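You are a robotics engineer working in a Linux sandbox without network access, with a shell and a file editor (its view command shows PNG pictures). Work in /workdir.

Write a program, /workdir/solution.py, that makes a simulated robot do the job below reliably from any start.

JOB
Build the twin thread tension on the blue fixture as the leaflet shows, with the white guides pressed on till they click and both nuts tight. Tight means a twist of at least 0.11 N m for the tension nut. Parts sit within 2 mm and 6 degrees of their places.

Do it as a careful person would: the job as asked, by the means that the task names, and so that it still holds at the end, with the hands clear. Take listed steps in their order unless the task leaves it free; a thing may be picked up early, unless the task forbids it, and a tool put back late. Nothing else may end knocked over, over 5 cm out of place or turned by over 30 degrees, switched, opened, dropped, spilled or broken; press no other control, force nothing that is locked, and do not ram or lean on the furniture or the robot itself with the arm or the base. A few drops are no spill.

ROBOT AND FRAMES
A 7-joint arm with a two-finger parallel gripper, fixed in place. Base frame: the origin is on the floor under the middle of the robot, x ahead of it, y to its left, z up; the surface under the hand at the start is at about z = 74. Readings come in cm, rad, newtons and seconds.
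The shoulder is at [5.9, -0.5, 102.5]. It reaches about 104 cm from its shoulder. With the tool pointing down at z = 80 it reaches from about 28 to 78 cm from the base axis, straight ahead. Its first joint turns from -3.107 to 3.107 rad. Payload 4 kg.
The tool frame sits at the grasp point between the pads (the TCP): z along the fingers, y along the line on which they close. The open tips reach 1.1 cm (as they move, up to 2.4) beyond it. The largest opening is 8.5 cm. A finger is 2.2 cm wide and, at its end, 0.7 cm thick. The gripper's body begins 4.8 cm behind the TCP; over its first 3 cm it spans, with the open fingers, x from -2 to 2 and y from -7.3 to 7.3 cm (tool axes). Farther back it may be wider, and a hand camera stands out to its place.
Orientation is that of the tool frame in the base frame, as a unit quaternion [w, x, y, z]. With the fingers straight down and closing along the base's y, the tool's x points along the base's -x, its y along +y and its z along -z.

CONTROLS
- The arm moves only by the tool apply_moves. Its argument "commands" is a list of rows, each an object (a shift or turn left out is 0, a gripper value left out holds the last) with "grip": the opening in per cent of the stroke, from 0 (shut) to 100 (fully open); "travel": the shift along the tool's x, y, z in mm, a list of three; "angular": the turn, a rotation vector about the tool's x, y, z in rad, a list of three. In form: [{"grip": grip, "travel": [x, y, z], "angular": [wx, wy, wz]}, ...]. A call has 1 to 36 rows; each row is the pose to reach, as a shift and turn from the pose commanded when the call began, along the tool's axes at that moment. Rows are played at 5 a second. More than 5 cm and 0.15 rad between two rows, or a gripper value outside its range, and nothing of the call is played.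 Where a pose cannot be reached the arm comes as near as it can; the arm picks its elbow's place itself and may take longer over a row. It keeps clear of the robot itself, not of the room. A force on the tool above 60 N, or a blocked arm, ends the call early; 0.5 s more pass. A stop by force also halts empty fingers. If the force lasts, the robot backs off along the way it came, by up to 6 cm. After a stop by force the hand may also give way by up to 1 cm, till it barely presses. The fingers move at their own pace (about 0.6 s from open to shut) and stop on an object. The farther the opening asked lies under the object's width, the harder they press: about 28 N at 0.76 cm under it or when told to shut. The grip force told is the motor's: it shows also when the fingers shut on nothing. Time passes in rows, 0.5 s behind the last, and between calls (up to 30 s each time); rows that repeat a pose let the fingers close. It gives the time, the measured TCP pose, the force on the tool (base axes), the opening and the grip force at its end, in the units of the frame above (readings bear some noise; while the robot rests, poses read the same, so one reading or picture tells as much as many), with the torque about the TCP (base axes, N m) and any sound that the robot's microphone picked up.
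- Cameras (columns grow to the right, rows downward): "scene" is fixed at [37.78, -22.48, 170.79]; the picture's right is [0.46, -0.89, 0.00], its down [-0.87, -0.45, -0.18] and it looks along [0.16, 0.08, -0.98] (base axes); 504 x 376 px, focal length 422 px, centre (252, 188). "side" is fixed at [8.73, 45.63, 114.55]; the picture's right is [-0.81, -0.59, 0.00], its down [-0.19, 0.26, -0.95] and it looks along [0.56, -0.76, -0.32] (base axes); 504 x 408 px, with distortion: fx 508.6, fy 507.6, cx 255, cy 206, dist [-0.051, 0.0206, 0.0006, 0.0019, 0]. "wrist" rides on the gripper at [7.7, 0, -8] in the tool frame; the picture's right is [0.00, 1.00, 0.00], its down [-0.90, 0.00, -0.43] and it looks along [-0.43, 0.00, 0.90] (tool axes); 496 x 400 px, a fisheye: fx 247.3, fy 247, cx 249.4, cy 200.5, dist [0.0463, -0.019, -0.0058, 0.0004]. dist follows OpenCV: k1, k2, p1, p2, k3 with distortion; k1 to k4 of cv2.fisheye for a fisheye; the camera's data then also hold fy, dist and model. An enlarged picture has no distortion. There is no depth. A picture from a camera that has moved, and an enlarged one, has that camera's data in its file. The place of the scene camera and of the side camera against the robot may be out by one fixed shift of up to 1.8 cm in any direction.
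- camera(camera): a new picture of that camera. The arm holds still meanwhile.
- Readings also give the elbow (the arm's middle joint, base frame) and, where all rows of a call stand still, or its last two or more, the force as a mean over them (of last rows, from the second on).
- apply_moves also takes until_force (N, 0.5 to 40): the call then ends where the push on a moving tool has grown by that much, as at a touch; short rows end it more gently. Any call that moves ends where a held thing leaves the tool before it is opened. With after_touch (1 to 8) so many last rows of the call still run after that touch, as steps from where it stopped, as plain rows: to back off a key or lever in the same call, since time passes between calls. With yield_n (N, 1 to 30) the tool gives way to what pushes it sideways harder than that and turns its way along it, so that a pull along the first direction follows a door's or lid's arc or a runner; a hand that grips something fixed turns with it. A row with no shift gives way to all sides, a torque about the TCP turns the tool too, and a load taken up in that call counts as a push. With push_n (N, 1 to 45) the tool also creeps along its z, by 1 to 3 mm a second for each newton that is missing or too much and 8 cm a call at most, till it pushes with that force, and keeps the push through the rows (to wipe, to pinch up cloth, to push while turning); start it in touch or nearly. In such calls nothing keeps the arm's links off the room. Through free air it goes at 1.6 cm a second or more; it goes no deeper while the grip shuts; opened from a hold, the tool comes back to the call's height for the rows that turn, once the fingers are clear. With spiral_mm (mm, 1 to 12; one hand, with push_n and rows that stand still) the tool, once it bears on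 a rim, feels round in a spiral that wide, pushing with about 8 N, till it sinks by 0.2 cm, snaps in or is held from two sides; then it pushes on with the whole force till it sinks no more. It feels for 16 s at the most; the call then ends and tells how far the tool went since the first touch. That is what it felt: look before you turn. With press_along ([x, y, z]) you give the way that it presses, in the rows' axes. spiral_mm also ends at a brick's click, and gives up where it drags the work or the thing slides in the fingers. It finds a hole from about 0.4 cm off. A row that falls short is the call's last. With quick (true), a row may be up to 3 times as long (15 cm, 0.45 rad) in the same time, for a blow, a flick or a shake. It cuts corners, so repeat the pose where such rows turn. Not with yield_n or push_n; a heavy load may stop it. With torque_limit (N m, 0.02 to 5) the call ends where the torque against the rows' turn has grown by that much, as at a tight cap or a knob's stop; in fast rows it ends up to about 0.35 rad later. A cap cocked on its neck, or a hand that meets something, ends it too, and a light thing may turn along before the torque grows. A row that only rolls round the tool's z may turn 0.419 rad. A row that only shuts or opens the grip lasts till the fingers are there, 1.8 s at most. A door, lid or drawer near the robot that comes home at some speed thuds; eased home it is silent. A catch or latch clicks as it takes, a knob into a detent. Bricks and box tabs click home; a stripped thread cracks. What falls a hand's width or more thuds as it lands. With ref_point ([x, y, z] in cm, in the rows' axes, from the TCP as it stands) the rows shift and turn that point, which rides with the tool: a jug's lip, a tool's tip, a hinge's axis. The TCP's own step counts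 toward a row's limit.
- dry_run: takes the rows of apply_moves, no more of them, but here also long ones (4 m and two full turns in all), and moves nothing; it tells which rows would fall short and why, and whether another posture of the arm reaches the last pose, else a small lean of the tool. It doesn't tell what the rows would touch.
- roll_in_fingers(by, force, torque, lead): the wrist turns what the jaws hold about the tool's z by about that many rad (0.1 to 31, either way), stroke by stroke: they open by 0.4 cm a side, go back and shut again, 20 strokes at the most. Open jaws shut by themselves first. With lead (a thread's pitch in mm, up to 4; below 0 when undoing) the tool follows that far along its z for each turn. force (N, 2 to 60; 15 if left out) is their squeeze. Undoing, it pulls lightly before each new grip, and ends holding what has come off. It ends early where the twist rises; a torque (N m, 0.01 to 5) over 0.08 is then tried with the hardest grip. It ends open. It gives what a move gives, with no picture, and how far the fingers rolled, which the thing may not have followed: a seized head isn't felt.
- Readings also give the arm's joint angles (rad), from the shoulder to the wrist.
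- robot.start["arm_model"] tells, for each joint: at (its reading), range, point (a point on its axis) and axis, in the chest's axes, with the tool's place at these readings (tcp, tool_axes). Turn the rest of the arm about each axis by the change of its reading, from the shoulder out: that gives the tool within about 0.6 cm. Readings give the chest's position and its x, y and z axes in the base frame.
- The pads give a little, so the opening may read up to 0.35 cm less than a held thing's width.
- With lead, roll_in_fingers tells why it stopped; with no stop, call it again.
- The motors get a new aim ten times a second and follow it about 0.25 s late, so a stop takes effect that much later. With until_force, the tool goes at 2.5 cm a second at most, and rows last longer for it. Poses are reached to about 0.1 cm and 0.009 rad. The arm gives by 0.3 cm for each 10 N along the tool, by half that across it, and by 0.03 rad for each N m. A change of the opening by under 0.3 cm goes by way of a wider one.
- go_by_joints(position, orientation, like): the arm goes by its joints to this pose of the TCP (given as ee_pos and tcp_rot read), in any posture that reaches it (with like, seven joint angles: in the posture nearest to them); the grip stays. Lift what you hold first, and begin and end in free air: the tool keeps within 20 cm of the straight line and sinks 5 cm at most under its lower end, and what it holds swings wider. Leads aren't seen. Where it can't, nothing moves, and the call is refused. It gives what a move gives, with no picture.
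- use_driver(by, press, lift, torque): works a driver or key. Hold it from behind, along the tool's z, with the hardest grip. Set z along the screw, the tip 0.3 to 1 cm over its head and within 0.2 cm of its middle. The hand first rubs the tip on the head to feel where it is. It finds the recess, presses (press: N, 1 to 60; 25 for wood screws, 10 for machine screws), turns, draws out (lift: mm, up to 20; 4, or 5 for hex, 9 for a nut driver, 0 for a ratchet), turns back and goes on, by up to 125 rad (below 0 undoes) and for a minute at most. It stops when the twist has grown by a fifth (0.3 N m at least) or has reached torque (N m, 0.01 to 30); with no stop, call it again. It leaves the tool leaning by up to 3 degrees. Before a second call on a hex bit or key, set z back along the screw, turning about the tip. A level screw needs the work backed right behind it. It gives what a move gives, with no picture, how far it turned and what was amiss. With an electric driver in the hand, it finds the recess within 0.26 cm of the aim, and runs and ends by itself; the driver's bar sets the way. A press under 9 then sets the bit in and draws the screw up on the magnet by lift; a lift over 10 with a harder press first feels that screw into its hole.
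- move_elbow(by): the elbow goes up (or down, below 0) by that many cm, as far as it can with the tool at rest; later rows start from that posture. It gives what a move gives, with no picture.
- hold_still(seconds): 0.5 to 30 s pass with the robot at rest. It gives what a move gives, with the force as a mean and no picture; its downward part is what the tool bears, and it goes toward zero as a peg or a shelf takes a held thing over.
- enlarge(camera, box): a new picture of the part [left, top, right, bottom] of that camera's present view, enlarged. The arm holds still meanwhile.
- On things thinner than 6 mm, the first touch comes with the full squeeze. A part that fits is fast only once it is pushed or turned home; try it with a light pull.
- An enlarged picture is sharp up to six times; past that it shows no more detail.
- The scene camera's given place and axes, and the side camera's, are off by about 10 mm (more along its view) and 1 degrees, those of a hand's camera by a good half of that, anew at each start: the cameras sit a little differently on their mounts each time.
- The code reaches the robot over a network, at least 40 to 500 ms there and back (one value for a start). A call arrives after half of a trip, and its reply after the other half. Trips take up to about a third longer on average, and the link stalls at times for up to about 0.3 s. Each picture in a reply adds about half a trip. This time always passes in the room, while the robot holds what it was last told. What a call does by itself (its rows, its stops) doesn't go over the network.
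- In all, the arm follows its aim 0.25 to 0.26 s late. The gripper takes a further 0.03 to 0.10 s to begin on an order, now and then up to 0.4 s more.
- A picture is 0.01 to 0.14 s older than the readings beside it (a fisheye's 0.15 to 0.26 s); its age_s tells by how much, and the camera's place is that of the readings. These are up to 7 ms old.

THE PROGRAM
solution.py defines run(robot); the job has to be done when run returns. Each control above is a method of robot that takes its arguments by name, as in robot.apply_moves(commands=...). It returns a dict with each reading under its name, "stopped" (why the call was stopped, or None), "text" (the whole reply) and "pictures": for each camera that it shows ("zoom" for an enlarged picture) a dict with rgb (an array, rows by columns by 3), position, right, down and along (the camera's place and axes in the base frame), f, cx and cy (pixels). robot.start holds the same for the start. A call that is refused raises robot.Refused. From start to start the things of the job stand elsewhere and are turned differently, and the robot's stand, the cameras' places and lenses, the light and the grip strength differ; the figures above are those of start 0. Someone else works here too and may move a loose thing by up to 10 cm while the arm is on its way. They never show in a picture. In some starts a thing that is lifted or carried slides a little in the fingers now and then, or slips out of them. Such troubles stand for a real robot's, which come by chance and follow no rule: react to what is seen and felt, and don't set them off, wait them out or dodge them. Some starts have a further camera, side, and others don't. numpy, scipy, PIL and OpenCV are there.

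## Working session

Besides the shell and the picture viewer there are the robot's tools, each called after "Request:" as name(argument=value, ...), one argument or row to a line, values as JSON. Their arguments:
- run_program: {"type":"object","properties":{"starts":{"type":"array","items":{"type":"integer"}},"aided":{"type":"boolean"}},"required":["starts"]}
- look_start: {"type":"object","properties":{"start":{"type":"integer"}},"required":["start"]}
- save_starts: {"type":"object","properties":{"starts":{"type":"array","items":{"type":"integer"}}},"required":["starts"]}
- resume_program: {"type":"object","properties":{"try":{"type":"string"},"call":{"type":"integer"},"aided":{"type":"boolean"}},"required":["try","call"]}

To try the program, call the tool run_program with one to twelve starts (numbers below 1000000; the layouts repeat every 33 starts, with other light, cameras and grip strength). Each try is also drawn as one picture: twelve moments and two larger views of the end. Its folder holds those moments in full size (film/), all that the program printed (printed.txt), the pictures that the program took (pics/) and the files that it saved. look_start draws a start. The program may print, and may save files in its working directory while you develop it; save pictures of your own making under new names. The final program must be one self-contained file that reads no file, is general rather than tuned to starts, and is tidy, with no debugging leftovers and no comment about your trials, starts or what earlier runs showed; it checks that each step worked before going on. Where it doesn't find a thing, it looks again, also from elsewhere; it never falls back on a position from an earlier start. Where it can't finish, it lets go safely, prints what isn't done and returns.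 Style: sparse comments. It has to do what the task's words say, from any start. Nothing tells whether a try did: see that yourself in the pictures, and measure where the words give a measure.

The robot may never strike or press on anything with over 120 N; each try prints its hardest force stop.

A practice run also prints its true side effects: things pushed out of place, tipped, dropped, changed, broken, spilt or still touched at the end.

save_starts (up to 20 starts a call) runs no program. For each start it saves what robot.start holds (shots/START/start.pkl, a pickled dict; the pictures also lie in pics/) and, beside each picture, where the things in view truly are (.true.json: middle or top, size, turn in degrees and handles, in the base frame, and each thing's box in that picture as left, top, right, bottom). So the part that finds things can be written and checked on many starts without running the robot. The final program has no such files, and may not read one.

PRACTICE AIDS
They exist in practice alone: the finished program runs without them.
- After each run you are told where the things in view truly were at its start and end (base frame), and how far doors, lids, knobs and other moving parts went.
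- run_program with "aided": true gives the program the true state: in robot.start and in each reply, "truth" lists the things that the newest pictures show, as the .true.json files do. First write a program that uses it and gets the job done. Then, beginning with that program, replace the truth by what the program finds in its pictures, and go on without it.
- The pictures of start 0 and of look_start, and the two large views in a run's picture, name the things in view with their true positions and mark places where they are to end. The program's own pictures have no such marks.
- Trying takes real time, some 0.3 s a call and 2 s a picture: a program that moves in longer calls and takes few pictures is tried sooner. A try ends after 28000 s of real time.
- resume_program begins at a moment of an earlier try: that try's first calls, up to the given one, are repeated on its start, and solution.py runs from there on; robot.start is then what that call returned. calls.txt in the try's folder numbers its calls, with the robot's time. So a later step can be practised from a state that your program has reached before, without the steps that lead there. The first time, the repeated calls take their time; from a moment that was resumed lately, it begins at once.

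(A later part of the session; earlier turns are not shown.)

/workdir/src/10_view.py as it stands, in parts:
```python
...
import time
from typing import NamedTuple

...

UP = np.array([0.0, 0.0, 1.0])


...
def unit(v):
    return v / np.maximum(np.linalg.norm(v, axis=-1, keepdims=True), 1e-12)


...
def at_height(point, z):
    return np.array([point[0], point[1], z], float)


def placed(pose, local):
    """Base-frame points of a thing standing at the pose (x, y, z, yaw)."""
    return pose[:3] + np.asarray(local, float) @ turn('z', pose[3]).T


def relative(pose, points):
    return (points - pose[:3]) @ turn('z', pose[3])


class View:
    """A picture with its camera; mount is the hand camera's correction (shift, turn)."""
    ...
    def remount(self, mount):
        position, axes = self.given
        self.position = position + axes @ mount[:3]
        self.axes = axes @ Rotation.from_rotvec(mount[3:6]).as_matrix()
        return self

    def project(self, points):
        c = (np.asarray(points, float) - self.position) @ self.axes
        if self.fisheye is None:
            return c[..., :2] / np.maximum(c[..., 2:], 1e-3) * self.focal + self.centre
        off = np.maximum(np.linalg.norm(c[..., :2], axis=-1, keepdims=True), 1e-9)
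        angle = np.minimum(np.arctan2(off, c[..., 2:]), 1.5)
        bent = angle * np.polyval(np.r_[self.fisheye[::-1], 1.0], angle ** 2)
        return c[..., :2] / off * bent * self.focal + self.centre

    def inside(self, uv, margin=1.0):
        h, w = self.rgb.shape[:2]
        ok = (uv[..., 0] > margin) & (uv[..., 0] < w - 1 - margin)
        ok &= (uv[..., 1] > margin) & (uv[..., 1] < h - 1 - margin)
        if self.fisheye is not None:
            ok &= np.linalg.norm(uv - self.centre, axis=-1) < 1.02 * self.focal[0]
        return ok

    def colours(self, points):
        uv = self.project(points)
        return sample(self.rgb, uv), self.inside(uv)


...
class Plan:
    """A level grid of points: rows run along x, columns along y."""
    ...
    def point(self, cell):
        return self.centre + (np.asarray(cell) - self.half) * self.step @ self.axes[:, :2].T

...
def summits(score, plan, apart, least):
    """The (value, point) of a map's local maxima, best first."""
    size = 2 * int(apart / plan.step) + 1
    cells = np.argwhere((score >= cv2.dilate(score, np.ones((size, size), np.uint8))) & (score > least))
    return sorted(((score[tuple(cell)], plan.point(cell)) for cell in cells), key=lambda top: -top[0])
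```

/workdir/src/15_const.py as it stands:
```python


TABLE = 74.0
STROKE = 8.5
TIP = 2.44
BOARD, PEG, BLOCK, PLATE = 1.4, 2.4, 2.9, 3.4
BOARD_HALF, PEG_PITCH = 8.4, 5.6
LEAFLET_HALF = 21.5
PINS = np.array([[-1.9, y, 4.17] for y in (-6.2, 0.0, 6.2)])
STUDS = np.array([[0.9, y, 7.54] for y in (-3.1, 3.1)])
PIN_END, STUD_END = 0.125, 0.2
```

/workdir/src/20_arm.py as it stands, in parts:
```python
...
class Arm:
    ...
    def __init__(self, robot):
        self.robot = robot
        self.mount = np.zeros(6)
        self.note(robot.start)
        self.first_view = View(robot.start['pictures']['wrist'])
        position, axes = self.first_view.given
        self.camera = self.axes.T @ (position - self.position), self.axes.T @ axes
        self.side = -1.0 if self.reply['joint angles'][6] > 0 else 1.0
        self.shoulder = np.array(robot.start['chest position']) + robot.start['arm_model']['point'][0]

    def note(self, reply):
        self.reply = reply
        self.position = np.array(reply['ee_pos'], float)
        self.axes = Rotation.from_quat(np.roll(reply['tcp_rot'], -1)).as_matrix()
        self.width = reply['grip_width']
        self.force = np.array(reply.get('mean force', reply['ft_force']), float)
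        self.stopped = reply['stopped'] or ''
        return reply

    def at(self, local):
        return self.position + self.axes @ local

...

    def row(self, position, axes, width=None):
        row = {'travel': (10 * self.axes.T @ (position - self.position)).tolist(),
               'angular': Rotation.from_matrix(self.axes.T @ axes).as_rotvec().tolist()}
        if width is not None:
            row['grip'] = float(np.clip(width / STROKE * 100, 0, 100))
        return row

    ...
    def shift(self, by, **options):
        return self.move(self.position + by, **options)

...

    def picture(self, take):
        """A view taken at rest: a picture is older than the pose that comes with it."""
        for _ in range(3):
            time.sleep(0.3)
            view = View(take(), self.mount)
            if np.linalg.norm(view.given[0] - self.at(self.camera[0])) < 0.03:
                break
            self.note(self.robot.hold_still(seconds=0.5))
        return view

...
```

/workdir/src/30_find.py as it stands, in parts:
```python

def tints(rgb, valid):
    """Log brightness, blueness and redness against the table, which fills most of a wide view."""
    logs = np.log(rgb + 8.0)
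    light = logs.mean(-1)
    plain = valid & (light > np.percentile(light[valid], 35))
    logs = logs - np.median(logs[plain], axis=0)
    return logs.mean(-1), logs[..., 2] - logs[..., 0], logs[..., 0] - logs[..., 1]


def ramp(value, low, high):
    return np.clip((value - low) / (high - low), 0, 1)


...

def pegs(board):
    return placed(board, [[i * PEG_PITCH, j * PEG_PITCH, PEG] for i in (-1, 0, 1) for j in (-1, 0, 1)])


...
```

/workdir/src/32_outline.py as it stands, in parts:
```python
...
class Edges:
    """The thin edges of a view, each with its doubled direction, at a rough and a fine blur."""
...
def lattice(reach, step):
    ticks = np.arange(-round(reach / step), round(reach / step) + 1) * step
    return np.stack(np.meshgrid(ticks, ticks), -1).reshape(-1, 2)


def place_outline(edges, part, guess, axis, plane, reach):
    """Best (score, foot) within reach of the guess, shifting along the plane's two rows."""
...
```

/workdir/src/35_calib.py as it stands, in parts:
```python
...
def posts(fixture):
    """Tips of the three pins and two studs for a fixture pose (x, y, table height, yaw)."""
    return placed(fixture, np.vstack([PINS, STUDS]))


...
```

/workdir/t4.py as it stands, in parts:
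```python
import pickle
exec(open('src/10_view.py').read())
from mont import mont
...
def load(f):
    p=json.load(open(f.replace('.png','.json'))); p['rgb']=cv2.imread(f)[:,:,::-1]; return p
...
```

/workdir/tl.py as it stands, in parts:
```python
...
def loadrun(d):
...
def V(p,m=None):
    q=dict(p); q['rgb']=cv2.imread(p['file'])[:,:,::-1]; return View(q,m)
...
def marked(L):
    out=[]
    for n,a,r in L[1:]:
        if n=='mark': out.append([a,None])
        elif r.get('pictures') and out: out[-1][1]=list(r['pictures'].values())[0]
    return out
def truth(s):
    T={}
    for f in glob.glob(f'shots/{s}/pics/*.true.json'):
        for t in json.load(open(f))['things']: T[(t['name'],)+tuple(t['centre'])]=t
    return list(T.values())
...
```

View /workdir/tmp/a.png

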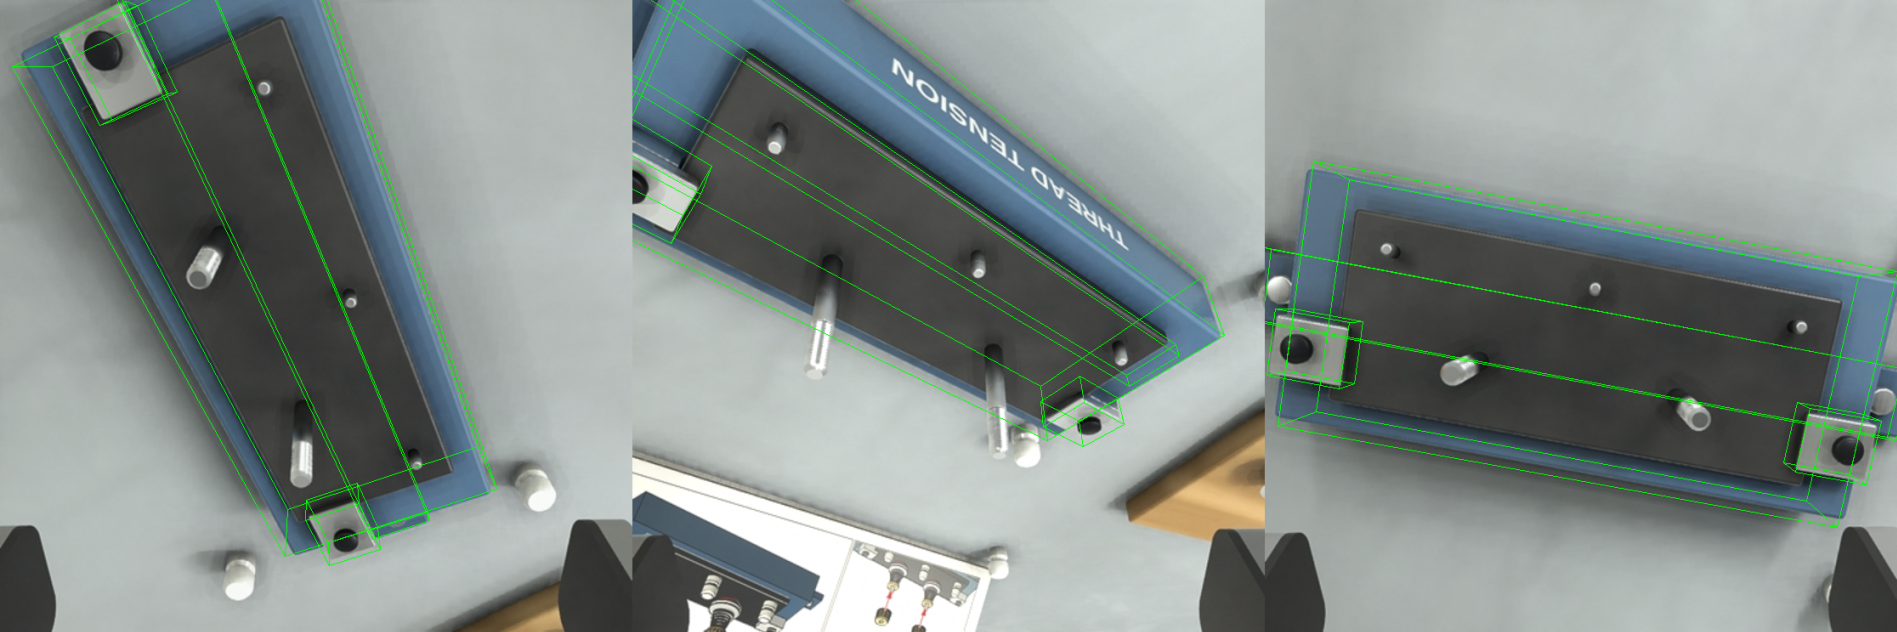

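```bash
cd /workdir; cat > src/16_parts.py <<'EOF'


class Part(NamedTuple):
    """A round part. Its outline is rings (radius, height, side seen) and flanks (radius, height, radius, height)."""
    name: str
    radius: float
    height: float
    girth: float  # opening that the grip reads on it
    overlap: float  # how far the fingertips reach below its foot
    tint: tuple  # log brightness, blueness and redness against the table
    face: tuple  # radii between which its top shows that tint
    rings: tuple
    flanks: tuple = ()


ALL, NEAR, FAR = (0.0, np.pi), (0.0, 1.35), (np.pi, 1.35)
GUIDE = Part('guide', 0.65, 1.8, 1.27, -0.4, (0.35, -0.05, 0.0), (0.1, 0.4),
             ((0.5, 1.8, ALL), (0.66, 0.08, NEAR), (0.57, 0.88, NEAR)), ((0.63, 0.95, 0.63, 1.5), (0.65, 0.1, 0.65, 0.4)))
FELT = Part('felt washer', 1.03, 0.35, 2.04, 0.55, (-0.7, -1.25, 1.35), (0.5, 0.85),
            ((1.0, 0.35, ALL), (1.02, 0.02, NEAR), (0.335, 0.35, ALL)))
DISC = Part('tension disc', 1.4, 0.33, 2.69, 0.55, (-0.05, 0.0, 0.0), (0.5, 0.9),
            ((1.4, 0.15, ALL), (0.335, 0.23, ALL)))
CUP = Part('spring cup', 0.97, 0.5, 1.9, 0.5, (-1.4, 0.08, -0.02), (0.5, 0.8),
           ((0.965, 0.5, FAR), (0.955, 0.03, NEAR), (0.34, 0.41, ALL)))
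SPRING = Part('spring', 0.88, 1.4, 1.69, 0.5, (-0.35, -0.08, 0.03), (0.35, 0.58),
              ((0.62, 1.35, FAR), (0.82, 0.1, NEAR), (0.485, 1.27, ALL)), ((0.86, 0.15, 0.64, 1.3),))
WASHER = Part('stop washer', 0.84, 0.3, 1.62, 0.55, (-0.47, -1.22, 0.24), (0.48, 0.7),
              ((0.835, 0.3, ALL), (0.83, 0.0, NEAR), (0.335, 0.3, ALL)))
NUT = Part('nut', 1.09, 1.35, 2.07, 0.3, (0.34, -0.3, 0.04), (0.48, 0.78),
           ((0.9, 1.35, ALL), (1.085, 0.1, NEAR), (0.33, 1.35, ALL)), ((1.06, 0.1, 1.06, 1.2),))
WOOD = np.array([-0.15, -0.6, 0.22])
STACK = ((FELT, 0.0), (DISC, 0.35), (DISC, 0.68), (CUP, 1.0), (SPRING, 1.4), (WASHER, 2.8), (NUT, 3.1))


@dataclass(eq=False)
class Item:
    """A part with its foot and axis, in the base frame or, while held, in the tool frame."""
    part: Part
    foot: np.ndarray
    axis: np.ndarray
    pegged: bool = False

    @property
    def middle(self):
        return self.foot + self.axis * self.part.height / 2
EOF
sed -i 's/^from typing import/from dataclasses import dataclass\nfrom typing import/' src/10_view.py
python3 - <<'EOF'
s=open('src/15_const.py').read()
s=s.replace("LEAFLET_HALF = 21.5","LEAFLET_HALF, LEAFLET_HEIGHT, LEAFLET_LEAN = 21.5, 30.0, 0.42")
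s+="CARRY = 12.0\nTIGHT = 0.14\n"
open('src/15_const.py','w').write(s)
s=open('src/10_view.py').read()
s=s.replace("UP = np.array([0.0, 0.0, 1.0])","UP = np.array([0.0, 0.0, 1.0])\nLEVEL = np.eye(3)[:2]")
open('src/10_view.py','w').write(s)

s=open('src/30_find.py').read()
a=s.index('def tints'); b=s.index('def ramp')
s=s[:a]+'''def tint(rgb):
    """Log brightness, blueness and redness."""
    logs = np.log(rgb + 8.0)
    return np.stack([logs.mean(-1), logs[..., 2] - logs[..., 0], logs[..., 0] - logs[..., 1]], -1)


def tints(rgb, valid):
    """The three tints against the table, which fills most of a wide view."""
    values = tint(rgb)
    plain = valid & (values[..., 0] > np.percentile(values[valid][:, 0], 35))
    return np.moveaxis(values - np.median(values[plain], axis=0), -1, 0)


'''+s[b:]
a=s.index('def pegs')
s=s[:a].rstrip()+'\n'
open('src/30_find.py','w').write(s)

s=open('src/20_arm.py').read()
s=s.replace('''        self.note(robot.start)
        self.first_view = View(robot.start['pictures']['wrist'])
        position, axes = self.first_view.given
        self.camera = self.axes.T @ (position - self.position), self.axes.T @ axes
        self.side = -1.0 if self.reply['joint angles'][6] > 0 else 1.0
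        self.shoulder = np.array(robot.start['chest position']) + robot.start['arm_model']['point'][0]
''','''        self.heard = ''
        self.camera_poses = []
        self.note(robot.start)
        self.first_view = self.view(robot.start['pictures']['wrist'])
        self.side = -1.0 if self.reply['joint angles'][6] > 0 else 1.0
        model = robot.start['arm_model']
        shoulder, elbow, wrist = np.array(model['point'])[[1, 3, 5]]
        self.shoulder = shoulder + robot.start['chest position']
        self.span = np.linalg.norm(elbow - shoulder) + np.linalg.norm(wrist - elbow)
        self.hand = np.linalg.norm(wrist - model['tcp'])
''')
s=s.replace('''        self.stopped = reply['stopped'] or ''
''','''        self.stopped = reply['stopped'] or ''
        self.heard += ''.join(line for line in reply['text'].splitlines() if line.startswith('heard'))
''')
s=s.replace('''    def row(self,''','''    def reaches(self, position, axes):
        return np.linalg.norm(position - self.hand * axes[:, 2] - self.shoulder) < 0.955 * self.span

    def row(self,''')
a=s.index('    def picture(')
s=s[:a]+'''    def grip(self, width, hold=0):
        self.note(self.robot.apply_moves(commands=[self.row(self.position, self.axes, width)] * (1 + hold)))

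    def steer(self, local, target, tolerance):
        """Corrects until a point of the tool stands at the target; the joints stick and slip by about 1 mm."""
        for attempt in range(12):
            error = target - self.at(local)
            if np.linalg.norm(error[:2]) < tolerance * (1 + 0.1 * attempt) and abs(error[2]) < 0.12:
                break
            self.shift(error * 0.85, hold=1, step=0.3, until_force=4)

    def view(self, picture):
        view = View(picture, self.mount)
        self.camera_poses.append(self.axes.T @ np.c_[view.given[0] - self.position, view.given[1]])
        mean = np.mean(self.camera_poses, axis=0)
        self.camera = mean[:, 0], Rotation.from_matrix(mean[:, 1:]).as_matrix()
        return view

    def rest(self):
        self.note(self.robot.hold_still(seconds=0.5))

    def look(self):
        self.rest()
        return self.view(self.robot.camera(camera='wrist')['pictures']['wrist'])

    def zoom(self, point, radius):
        """An enlarged view that shows a ball of this radius round the point."""
        self.rest()
        lens = self.first_view.moved(self.at(self.camera[0]), self.axes @ self.camera[1], self.mount)
        uv = lens.project(point + radius * np.array([[1, 0], [0, 1], [-1, 0], [0, -1]]) @ lens.axes[:, :2].T)
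        middle, half = uv.mean(0), max(np.ptp(uv, axis=0).max() / 2, 40)
        size = np.array(lens.rgb.shape[1::-1])
        box = np.r_[np.clip(middle - half, 0, size - 40), np.clip(middle + half, 40, size)].astype(int).tolist()
        return self.view(self.robot.enlarge(camera='wrist', box=box)['pictures']['zoom'])

    def zoom_in_hand(self, local, radius):
        """An enlarged view, placed in the tool frame."""
        return self.zoom(self.at(local), radius).moved(*self.camera, self.mount)
'''
open('src/20_arm.py','w').write(s)
s=open('src/10_view.py').read()
s=s.replace('''    def project(self''','''    def moved(self, position, axes, mount):
        other = copy.copy(self)
        other.given = position, axes
        return other.remount(mount)

    def project(self''')
open('src/10_view.py','w').write(s)
EOF
cat >> src/32_outline.py <<'EOF'


def polish(seen, item, ways, reach):
    """Best (score, foot) over several views, climbing along the given ways from the item's foot."""
    def score(feet):
        return np.mean([edges.score(item.part, feet, item.axis) for edges in seen], axis=0)
    foot = item.foot
    for scale in (1.0, 0.3, 0.1):
        for way, far in zip(ways, reach):
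            feet = foot + np.outer(np.linspace(-1, 1, 41) * max(far * scale, min(far, 0.06)), way)
            foot = feet[score(feet).argmax()]
    return score(foot[None])[0], foot


def face_tint(view, item):
    """Median tint of the ring round the part's hole."""
    angle = np.linspace(0, 2 * np.pi, 24, endpoint=False)[:, None]
    across = unit(np.cross(item.axis, view.position - item.foot))
    ring = np.cos(angle) * across + np.sin(angle) * np.cross(item.axis, across)
    points = item.foot + item.part.height * item.axis + np.multiply.outer(np.linspace(*item.part.face, 4), ring)
    return np.median(tint(view.colours(points)[0]), axis=(0, 1))


def right_hue(view, item):
    return np.abs(face_tint(view, item) - item.part.tint)[1:].max() < 0.55


def pegs(board):
    return placed(board, [[i * PEG_PITCH, j * PEG_PITCH, PEG] for i in (-1, 0, 1) for j in (-1, 0, 1)])


def read_board(view, board):
    """The parts on a board's pegs, told apart by outline and by colour against the wood."""
    edges, items = Edges(view, board[:3]), []
    rgb, valid = view.colours(Plan(placed(board, [0, 0, BOARD]), 7.5, 0.3, board[3]).points)
    table = np.median(tint(rgb[valid]), axis=0) - WOOD
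    for peg in pegs(board):
        best = (0.25, None)
        for part in (FELT, DISC, CUP, SPRING, WASHER, NUT):
            score, foot = place_outline(edges, part, peg, UP, LEVEL, 0.6)
            item = Item(part, foot, UP, pegged=True)
            score -= np.linalg.norm((face_tint(view, item) - table - part.tint) * [0.4, 1, 1])
            if score > best[0]:
                best = score, item
        if best[1]:
            items.append(best[1])
    return items
EOF
cat > src/40_bench.py <<'EOF'


FIXTURE_BOXES = [((0, 0, 0), (4.0, 9.15, BLOCK)), ((0, 0, 0), (3.0, 7.5, PLATE)), ((0, 0, 0), (1.3, 11.6, 0.6))]
FIXTURE_FITTINGS = [((1.45, y, 0), (1.0, 1.15, 4.5)) for y in (-8.15, 8.15)] + [((0, y, 0), (0.5, 0.5, 1.2)) for y in (-10.4, 10.4)]


def block_points(x, y, z, step):
    ticks = [np.linspace(low, high, int((high - low) / step) + 2) for low, high in (x, y, z)]
    return np.stack(np.meshgrid(*ticks), -1).reshape(-1, 3)


def hand_points(opening):
    """Points of the fingers, the gripper's body, the wrist and the camera, in the tool frame."""
    gap = opening / 2
    half = np.vstack([block_points((-1.1, 1.1), (gap, gap + 0.75), (1.9, TIP), 0.3),
                      block_points((-1.1, 1.1), (gap, gap + 1.6), (-1.5, 1.9), 0.6),
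                      block_points((-2.0, 2.0), (gap, gap + 4.0), (-4.8, -1.5), 1.2),
                      block_points((-3.0, 3.0), (0.0, 7.5), (-8.0, -4.8), 2.5),
                      block_points((-5.5, 5.5), (0.0, 5.5), (-32.0, -8.0), 6.0),
                      block_points((5.0, 11.0), (0.0, 3.5), (-12.0, -6.0), 3.0)])
    return np.vstack([half, half * [1, -1, 1]])


class Bench:
    """What is known of the things on the table."""

    def __init__(self, fixture):
        self.fixture, self.table = fixture, fixture[2]
        self.posts = posts(fixture)
        self.leaflet = None
        self.boards, self.pegs, self.items, self.fitted = [], [], [], []

    def stock(self, part):
        return [item for item in self.items if item.part is part]

    def floors(self):
        """Boxes (pose, half sizes and height) that a part may rest on."""
        boxes = [(np.r_[placed(self.fixture, at), self.fixture[3]], size) for at, size in FIXTURE_BOXES]
        return boxes + [(board, (BOARD_HALF, BOARD_HALF, BOARD)) for board in self.boards]

    def ground(self, point):
        under = [size[2] for pose, size in self.floors() if (abs(relative(pose, point)[:2]) < size[:2]).all()]
        return self.table + max(under, default=0.0)

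    def pillars(self, but=None):
        """Upright things as (top, radius)."""
        things = [(post, 0.3) for post in self.posts] + [(peg + 0.8 * UP, 0.5) for peg in self.pegs]
        for item in self.items + self.fitted:
            if item is not but:
                lying = abs(item.axis[2]) < 0.7
                rise = item.part.radius if lying else item.part.height / 2
                things.append((item.middle + rise * UP, item.part.radius + 0.4 * lying))
        return things

    def clearance(self, points, but=None):
        """How far the points stay from all that stands on the table."""
        fittings = [(np.r_[placed(self.fixture, at), self.fixture[3]], size) for at, size in FIXTURE_FITTINGS]
        gaps = [np.inf]
        for pose, size in self.floors() + fittings:
            local = relative(pose, points)
            gaps.append(np.max([abs(local[:, 0]) - size[0], abs(local[:, 1]) - size[1], 3 * (local[:, 2] - size[2])], axis=0).min())
        for top, radius in self.pillars(but):
            gaps.append(np.maximum(np.hypot(*(points - top)[:, :2].T) - radius, points[:, 2] - top[2]).min())
        if self.leaflet is not None:
            x, y, z = relative(self.leaflet, points).T
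            front = z * np.sin(LEAFLET_LEAN) - x * np.cos(LEAFLET_LEAN)
            gaps.append((np.max([front, abs(y) - LEAFLET_HALF - 0.5, z - LEAFLET_HEIGHT], axis=0) - 0.05 * z).min())
        return min(gaps)

    def open_view(self, view, points):
        """Which points neither the leaflet nor the open fingers hide in a wide view."""
        uv = view.project(points)
        across, down = np.moveaxis((uv - view.centre) / view.focal, -1, 0)
        free = view.inside(uv, 6) & (down < 0.5) & ((down < 0.07) | (abs(across) < 0.22))
        if self.leaflet is not None:
            eye, ends = relative(self.leaflet, view.position), relative(self.leaflet, points)
            normal = np.array([np.cos(LEAFLET_LEAN), 0, -np.sin(LEAFLET_LEAN)])
            part = (-eye @ normal) / np.maximum((ends - eye) @ normal, 1e-6)
            free &= (part > 1) | (abs(eye[1] + part * (ends[..., 1] - eye[1])) > LEAFLET_HALF + 0.3)
        return free

    def spots(self, view, part):
        """Places where a wide view shows something of the part's size and colour that is not yet known."""
        plan = Plan(at_height(view.position + [12, 0, 0], self.table + part.height * 0.7), (30, 36), 0.15)
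        rgb, valid = view.colours(plan.points)
        around = cv2.medianBlur(rgb.astype(np.uint8), 31).astype(np.float32)
        size = 0.5 * part.radius / plan.step
        odd = np.linalg.norm(cv2.GaussianBlur(tint(rgb) - tint(around), (0, 0), size), axis=-1)
        colour = cv2.GaussianBlur(np.stack(tints(rgb, valid), -1), (0, 0), size / 2)
        alike = np.exp(-0.5 * (((colour - part.tint) / [0.25, 0.2, 0.2]) ** 2).sum(-1))
        score = np.minimum(odd, 0.3) * alike * self.open_view(view, plan.points)
        known = [(item.middle, item.part.radius + 0.5) for item in self.items + self.fitted]
        known += [(placed(self.fixture, at) + size[2] * UP, 1.2 * size[0] + 0.2) for at, size in FIXTURE_FITTINGS]
        known += [(post - low * UP, 0.5) for post in self.posts[3:] for low in (0, 1, 2)]
        return [point for _, point in summits(score.astype(np.float32), plan, 1.0, 0.03)
                if all(np.linalg.norm(np.cross(unit(point - view.position), at - view.position)) > radius for at, radius in known)]

    def identify(self, view, part, spot):
        """(score, item) for the part standing on whatever lies under the spot."""
        edges, ray, best = Edges(view, spot), spot - view.position, (0.0, None)
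        for level in self.table + np.array([0.0, BOARD, BLOCK, PLATE]):
            guess = at_height(spot + ray * (level + part.height * 0.7 - spot[2]) / ray[2], level)
            if any(abs(self.ground(guess + np.r_[near, 0]) - level) < 0.1 for near in lattice(0.8, 0.8)):
                score, foot = place_outline(edges, part, guess, UP, LEVEL, 1.2)
                score -= 0.1 * (abs(self.ground(foot) - level) > 0.1)
                item = Item(part, foot, UP)
                if score > best[0] and right_hue(view, item):
                    best = score, item
        return best
EOF
cat > t16.py <<'EOF'
exec(open('tl.py').read())
res=pickle.load(open('tmp/cal010.pkl','rb')); lay=pickle.load(open('tmp/lay010.pkl','rb'))
for s in range(12):
    M=marked(loadrun(f'runs/010_start{s}')); m,fx=res[s]
    vs=[V(p,m) for a,p in M if a[0]=='over']; zs=[V(p,m) for a,p in M if a[0]=='board']
    b=Bench(fx); b.leaflet,b.boards=lay[s]
    for z,bd in zip(zs,b.boards): b.items+=read_board(z,bd)
    G=np.array([t['centre'] for t in truth(s) if 'guide' in t['name']])
    print(s,''.join(i.part.name[-3] if i.part is not CUP else 'C' for i in b.items),end=' | ')
    t=time.time()
    for v in vs:
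        for p in b.spots(v,GUIDE):
            d=np.linalg.norm(np.cross(unit(p-v.position),G+[0,0,.4]-v.position),axis=1)
            print(f'g{d.argmin()}:{d.min():.1f}' if d.min()<1.5 else 'x%s'%np.round(p-fx[:3])[:2].astype(int),end=' ')
        print('|',end=' ')
    print(round(time.time()-t,1))
EOF
python3 t16.py
```

```text
0 ihhiiihCCiihnn | g2:0.3 g1:0.2 x[22  9] g0:0.2 x[23 -4] x[23 -6] x[ 23 -12] x[-1 20] x[23 -9] x[-1 22] x[ 0 25] x[17 16] x[ 2 30] x[17 13] x[ -9 -31] x[  3 -36] x[18 19] | g1:0.1 g0:0.2 x[22 14] x[22 17] x[22 12] g2:0.2 x[22 10] x[23 -4] x[ 23 -16] x[-1 23] | g2:0.2 x[22 15] x[23 -3] x[22 12] x[ 22 -24] x[ 23 -15] x[ 23 -12] x[ 23 -18] x[17 12] x[17 15] x[ -4 -33] x[21  4] | 1.0
1 ihhiiihCCiihnn | g0:0.2 g2:0.6 g1:0.2 x[19  9] x[21 -6] x[20 -1] x[20 -2] x[-6 23] x[-7 20] x[-5 25] x[-8 17] x[-8 14] x[-3 31] x[ 0 31] x[-4 11] x[ 2 31] x[ 3 30] x[12 16] x[10 11] x[7 8] | g2:0.2 x[20  9] x[20  6] g0:0.2 x[19 29] x[18 21] x[18 26] g1:0.2 x[18 23] x[20 -4] x[21 -6] x[ 20 -12] x[20  2] x[19 19] x[-6 23] x[-7 20] | g1:0.5 g0:0.5 x[19  9] x[ 20 -12] x[20 -4] x[21 -6] x[20 -1] x[19 16] x[12 14] x[11 11] x[18  4] x[7 7] x[18 15] x[17  6] | 1.0
2 ihhiiihCCiihnn | g0:0.1 g2:0.2 x[21 14] x[21 19] x[23 20] g1:0.1 x[23 -1] x[21 11] x[ 23 -11] x[ 23 -14] x[23 10] x[ 23 -13] x[ 23 -17] x[ 23 -21] x[ -9 -31] x[23 -7] x[-8 26] x[23 18] x[-9 24] x[-9 19] x[-9 22] x[10 18] x[-9 15] x[-11 -29] x[10 21] x[ 0 13] x[11 27] x[-6 14] x[-1 33] | g1:0.1 g0:0.2 g2:0.2 x[23 20] x[22 18] x[-8 25] x[-8 27] x[-8 30] x[-9 22] x[-9 20] x[-8 16] x[10 20] | x[23  1] x[ 22 -21] x[21 10] x[ 23 -16] x[ 23 -10] x[ 23 -13] x[23 10] x[21  6] | 0.9
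3 ihhiiihCCiihnn | g1:0.0 g0:0.3 g2:0.2 x[22 -1] x[ 22 -11] x[22 -7] x[-14 -33] x[ 0 26] x[ 0 24] x[19 20] x[-6 31] x[-14 -28] x[-14 -26] x[-7 23] x[-14 -23] x[19 26] x[  2 -35] x[19 23] x[  4 -31] x[18 31] | g0:0.2 g2:0.2 g1:0.3 x[22 -2] x[22 17] x[21 12] x[22 15] x[22 18] x[ 22 -15] x[ 22 -13] x[23  9] x[ 0 26] x[22 -7] | g1:0.4 x[22 -2] x[22 16] x[22 14] x[ 21 -21] x[ 22 -11] x[ 22 -13] x[23  5] x[-14 -29] x[-14 -27] x[-14 -33] x[-14 -25] x[-14 -22] x[-10 -34] x[-14 -23] x[  4 -32] x[ -7 -35] x[  0 -35] | 0.9
4 ihhiiihCCiihnn | g2:0.3 g1:0.2 x[22 17] x[22 20] x[23 21] g0:0.2 x[23 -1] x[ 23 -10] x[ 23 -12] x[ 23 -17] x[ 23 -15] x[23 -6] x[-1 28] x[-1 26] x[-1 23] x[-1 31] x[-7 22] x[ 0 36] x[18 25] x[17 37] x[21  5] x[19 20] x[18 32] | g1:0.5 g2:0.2 g0:0.2 x[23 21] x[23 -1] x[22 16] x[22 18] x[ 23 -10] x[ 23 -13] x[23 -7] x[-1 28] x[-1 32] x[-1 24] | x[23  0] x[ 22 -20] x[23 -9] x[ 23 -15] x[ 23 -12] x[23 11] x[22 10] x[22  5] x[20  8] | 0.9
5 ihhiiihCCiihnn | x[22 12] g0:0.2 x[22 16] g2:0.2 x[23 -4] x[ 23 -13] x[ 23 -19] x[ 23 -17] x[-2 25] x[ 1 13] x[-2 21] x[ 23 -10] x[-2 23] x[-2 27] x[-2 19] x[-2 29] x[ 2 33] x[-2 17] x[17 19] x[-1 33] g1:0.9 x[17 23] x[16 33] | g0:0.1 x[22 17] g2:0.1 x[22 14] g1:0.1 x[-2 26] x[-2 27] x[-2 21] | x[23 -3] x[ 22 -24] x[22  9] x[ 23 -19] x[ 23 -14] x[ 23 -13] x[21  2] x[21 -9] | 0.9
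6 ihhiiihCCiihnn | g2:0.2 x[20  6] x[17 27] g0:0.2 x[17 23] x[17 25] g1:0.3 x[ 22 -14] x[22 -6] x[ 23 -10] x[22 -3] x[20 12] x[ -7 -30] x[ -7 -27] x[ -9 -23] x[-7 19] x[-5 19] x[-2 19] x[18 10] x[ 0 19] | g2:0.5 x[17 27] x[17 22] x[17 23] g0:0.4 x[18 19] g1:0.5 x[-10  31] x[-9 26] x[-10  30] x[-6 20] x[-3 20] x[-8 21] x[-1 20] x[-7 39] | x[20  6] g1:0.1 x[ 22 -14] x[22 -5] x[22 -9] x[22 -3] x[ -7 -30] x[ -5 -34] x[ -6 -31] x[ -8 -27] x[  1 -34] | 0.9
7 ihhiiihCCiihnn | g2:0.2 g1:0.2 g0:0.3 x[23 -3] x[23 -5] x[ 23 -12] x[21  7] x[-7 25] x[-6 27] x[-5 31] x[23  7] x[-1 34] x[ -8 -33] x[-11 -21] x[ 1 33] x[  8 -31] x[-11 -24] x[-10 -29] x[-3 34] x[11 19] x[-12 -19] x[12 22] | g0:0.2 g1:0.1 x[23 18] g2:0.3 x[21 15] x[22 13] x[23 -3] x[23 -5] x[22  9] x[ 23 -15] x[-7 27] x[-8 24] x[-5 31] | g2:0.3 x[23 -2] x[22 16] x[22 10] x[ 23 -11] x[ 23 -14] x[ 23 -19] x[ 23 -18] x[22  6] x[ 22 -23] x[ 22 -21] x[-11 -20] x[-11 -23] x[ -9 -30] x[-10 -27] x[-10 -25] x[ -8 -34] x[ -2 -34] x[21  4] | 1.0
8 ihhiiihCCiihnn | g2:0.3 g1:0.3 g0:0.3 x[21 26] x[21 21] x[22  5] x[ 22 -15] x[22 -6] x[ 23 -10] x[23 -8] x[-6 26] x[-6 27] x[-5 33] x[-6 21] x[22 19] | g1:0.3 g2:0.2 x[22 26] x[22  4] x[21 18] x[21 20] x[21 21] x[21 23] x[ 23 -10] x[ 23 -13] x[22 -5] x[22 -1] x[-6 26] x[-5 30] x[-5 34] | g1:0.3 x[22  6] x[ 22 -15] x[22 -3] x[22 -8] x[ 23 -10] | 0.8
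9 ihhiiihCCiihnn | g1:0.2 g2:0.3 g0:0.3 x[20 15] x[20 18] x[22 20] x[21 20] x[21 -1] x[ 20 -12] x[ 20 -10] x[ 20 -15] x[ 20 -18] x[22 11] x[21 -7] x[22 14] x[-2 25] x[-2 23] x[-2 28] x[-1 20] x[18 30] x[-1 14] x[-1 33] | g2:0.2 g1:0.3 x[21 -2] x[20 13] x[20 15] x[22 20] g0:0.1 x[20 18] x[ 20 -10] x[ 20 -12] x[ 20 -11] x[21  7] x[-2 26] x[-2 30] | g1:0.4 x[21 -1] x[ 19 -21] x[ 20 -10] x[20 11] x[ 20 -15] x[ 20 -13] x[21 10] x[21  9] x[20  7] x[ -9 -17] | 0.9
10 ihhiiihCCiihnn | g1:0.2 g0:0.2 x[21  0] x[20 11] x[22 11] x[22 -9] x[-11  34] x[-11  27] x[-11  30] x[-11  28] x[-10  22] x[-10  23] x[ -9 -28] x[-8 17] x[ 7 36] x[-4 16] x[-5 16] x[-6 36] | g1:0.2 g0:0.2 g2:0.1 x[22 21] x[22 -1] x[20 15] x[20 18] x[ 22 -13] x[ 22 -11] x[22 11] x[ 22 -15] x[22 -7] x[-11  29] x[-11  28] x[-10  26] x[-8 35] x[-10  23] x[-11  34] x[-9 35] x[-9 20] | g1:0.4 x[22  1] x[21 15] x[21 14] x[ 21 -20] x[22 -9] x[ 22 -13] x[ 22 -15] x[22 11] | 0.8
11 ihhiiihCCiihnn | g0:0.4 g2:0.2 x[19 -2] x[19  9] x[ 19 -11] x[20  9] x[-11  28] x[-11  30] x[-10  23] x[-11  32] x[-11  25] x[19 -8] x[-9 19] x[ 8 31] x[-4 19] x[ 8 26] | g1:0.4 g0:0.2 x[19 17] x[19 12] x[19 15] x[20 19] x[19 -1] g2:0.2 x[19 -4] x[ 19 -16] x[ 19 -13] x[20  3] x[-11  31] x[-11  29] x[-10  26] x[-11  36] x[ 19 -10] x[-6 38] x[19 -8] | x[19 -1] g2:0.2 x[19 16] x[19 13] x[ 18 -22] x[ 19 -12] x[ 19 -16] x[ 19 -13] | 0.8
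```

```bash
cd /workdir; python3 - <<'EOF'
s=open('src/40_bench.py').read()
s=s.replace('''            part = (-eye @ normal) / np.maximum((ends - eye) @ normal, 1e-6)
            free &= (part > 1) | (abs(eye[1] + part * (ends[..., 1] - eye[1])) > LEAFLET_HALF + 0.3)
''','''            hit = eye + (ends - eye) * ((-eye @ normal) / np.maximum((ends - eye) @ normal, 1e-6))[..., None]
            free &= (hit[..., 2] < -0.5) | (abs(hit[..., 1]) > LEAFLET_HALF + 0.7)
''')
a=s.index('        around = cv2.median'); b=s.index("        known = [(item.middle")
s=s[:a]+'''        colour = cv2.GaussianBlur(np.stack(tints(rgb, valid), -1), (0, 0), 0.3 * part.radius / plan.step)
        angles = np.arange(12) * np.pi / 6
        ring = np.round((part.radius + 0.9) / plan.step * np.c_[np.cos(angles), np.sin(angles)]).astype(int)
        odd = np.sort([np.linalg.norm(colour - np.roll(colour, shift, (0, 1)), axis=-1) for shift in ring], axis=0)[2]
        alike = np.exp(-0.5 * (((colour - part.tint) / [0.25, 0.2, 0.2]) ** 2).sum(-1))
        score = np.minimum(odd, 0.4) * alike * self.open_view(view, plan.points)
'''+s[b:]
s=s.replace("plan, 1.0, 0.03)","plan, 1.0, 0.04)")
open('src/40_bench.py','w').write(s)
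EOF
python3 t16.py
```

```text
0 ihhiiihCCiihnn | g2:0.1 g1:0.1 g0:0.2 x[ 3 31] x[ 7 30] x[-1 20] x[ -9 -31] x[-6 21] | g1:0.1 g0:0.2 g2:0.2 | g2:0.1 x[ -9 -31] | 1.1
1 ihhiiihCCiihnn | g0:0.2 g1:0.2 g2:0.5 x[-3 30] x[-2 31] x[-7 15] x[-5 23] | g2:0.2 g0:0.2 g1:0.2 | g1:0.4 g0:0.4 | 1.0
2 ihhiiihCCiihnn | g2:0.2 g0:0.2 g1:0.1 x[ -9 -30] x[-11 -29] | g0:0.2 g1:0.1 g2:0.2 x[-8 16] | | 1.0
3 ihhiiihCCiihnn | g1:0.1 g0:0.4 g2:0.2 x[-14 -33] x[-12 -34] x[ -9 -34] x[ -7 -34] x[  0 -34] x[  3 -35] | g0:0.1 g2:0.1 g1:0.2 | g1:0.3 x[-14 -33] | 1.0
4 ihhiiihCCiihnn | g2:0.2 g1:0.1 g0:0.2 x[ 0 36] | g1:0.3 g2:0.1 g0:0.0 | | 1.0
5 ihhiiihCCiihnn | g0:0.1 g2:0.3 x[-1 32] | g0:0.1 g2:0.0 g1:0.1 | | 1.0
6 ihhiiihCCiihnn | g2:0.1 g0:0.2 g1:0.2 x[ -6 -30] x[ -7 -26] | g2:0.1 g0:0.4 g1:0.4 x[-8 21] | g1:0.1 x[ -4 -35] | 1.0
7 ihhiiihCCiihnn | g1:0.1 g2:0.1 g0:0.4 x[ -8 -34] x[ -7 -34] x[  6 -32] x[-3 33] x[-6 26] x[  8 -31] | g1:0.1 g0:0.2 g2:0.2 | g2:0.2 x[ -8 -34] x[-11 -17] | 1.0
8 ihhiiihCCiihnn | g2:0.2 g1:0.2 g0:0.2 x[ 2 39] x[-1 39] | g2:0.2 g1:0.3 | g1:0.3 | 1.0
9 ihhiiihCCiihnn | g1:0.1 g2:0.1 g0:0.3 | g1:0.2 g2:0.1 g0:0.1 | g1:0.2 | 1.0
10 ihhiiihCCiihnn | g1:0.2 g0:0.1 x[-11  34] x[-5 35] x[ -9 -28] x[ -6 -29] | g1:0.2 g0:0.2 g2:0.3 x[-11  34] | g1:0.4 | 1.0
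11 ihhiiihCCiihnn | g0:0.1 g2:0.2 x[  0 -36] x[-11  35] x[-11  32] | g1:0.3 g0:0.1 g2:0.2 x[-11  36] x[-9 20] | g2:0.1 | 0.9
```

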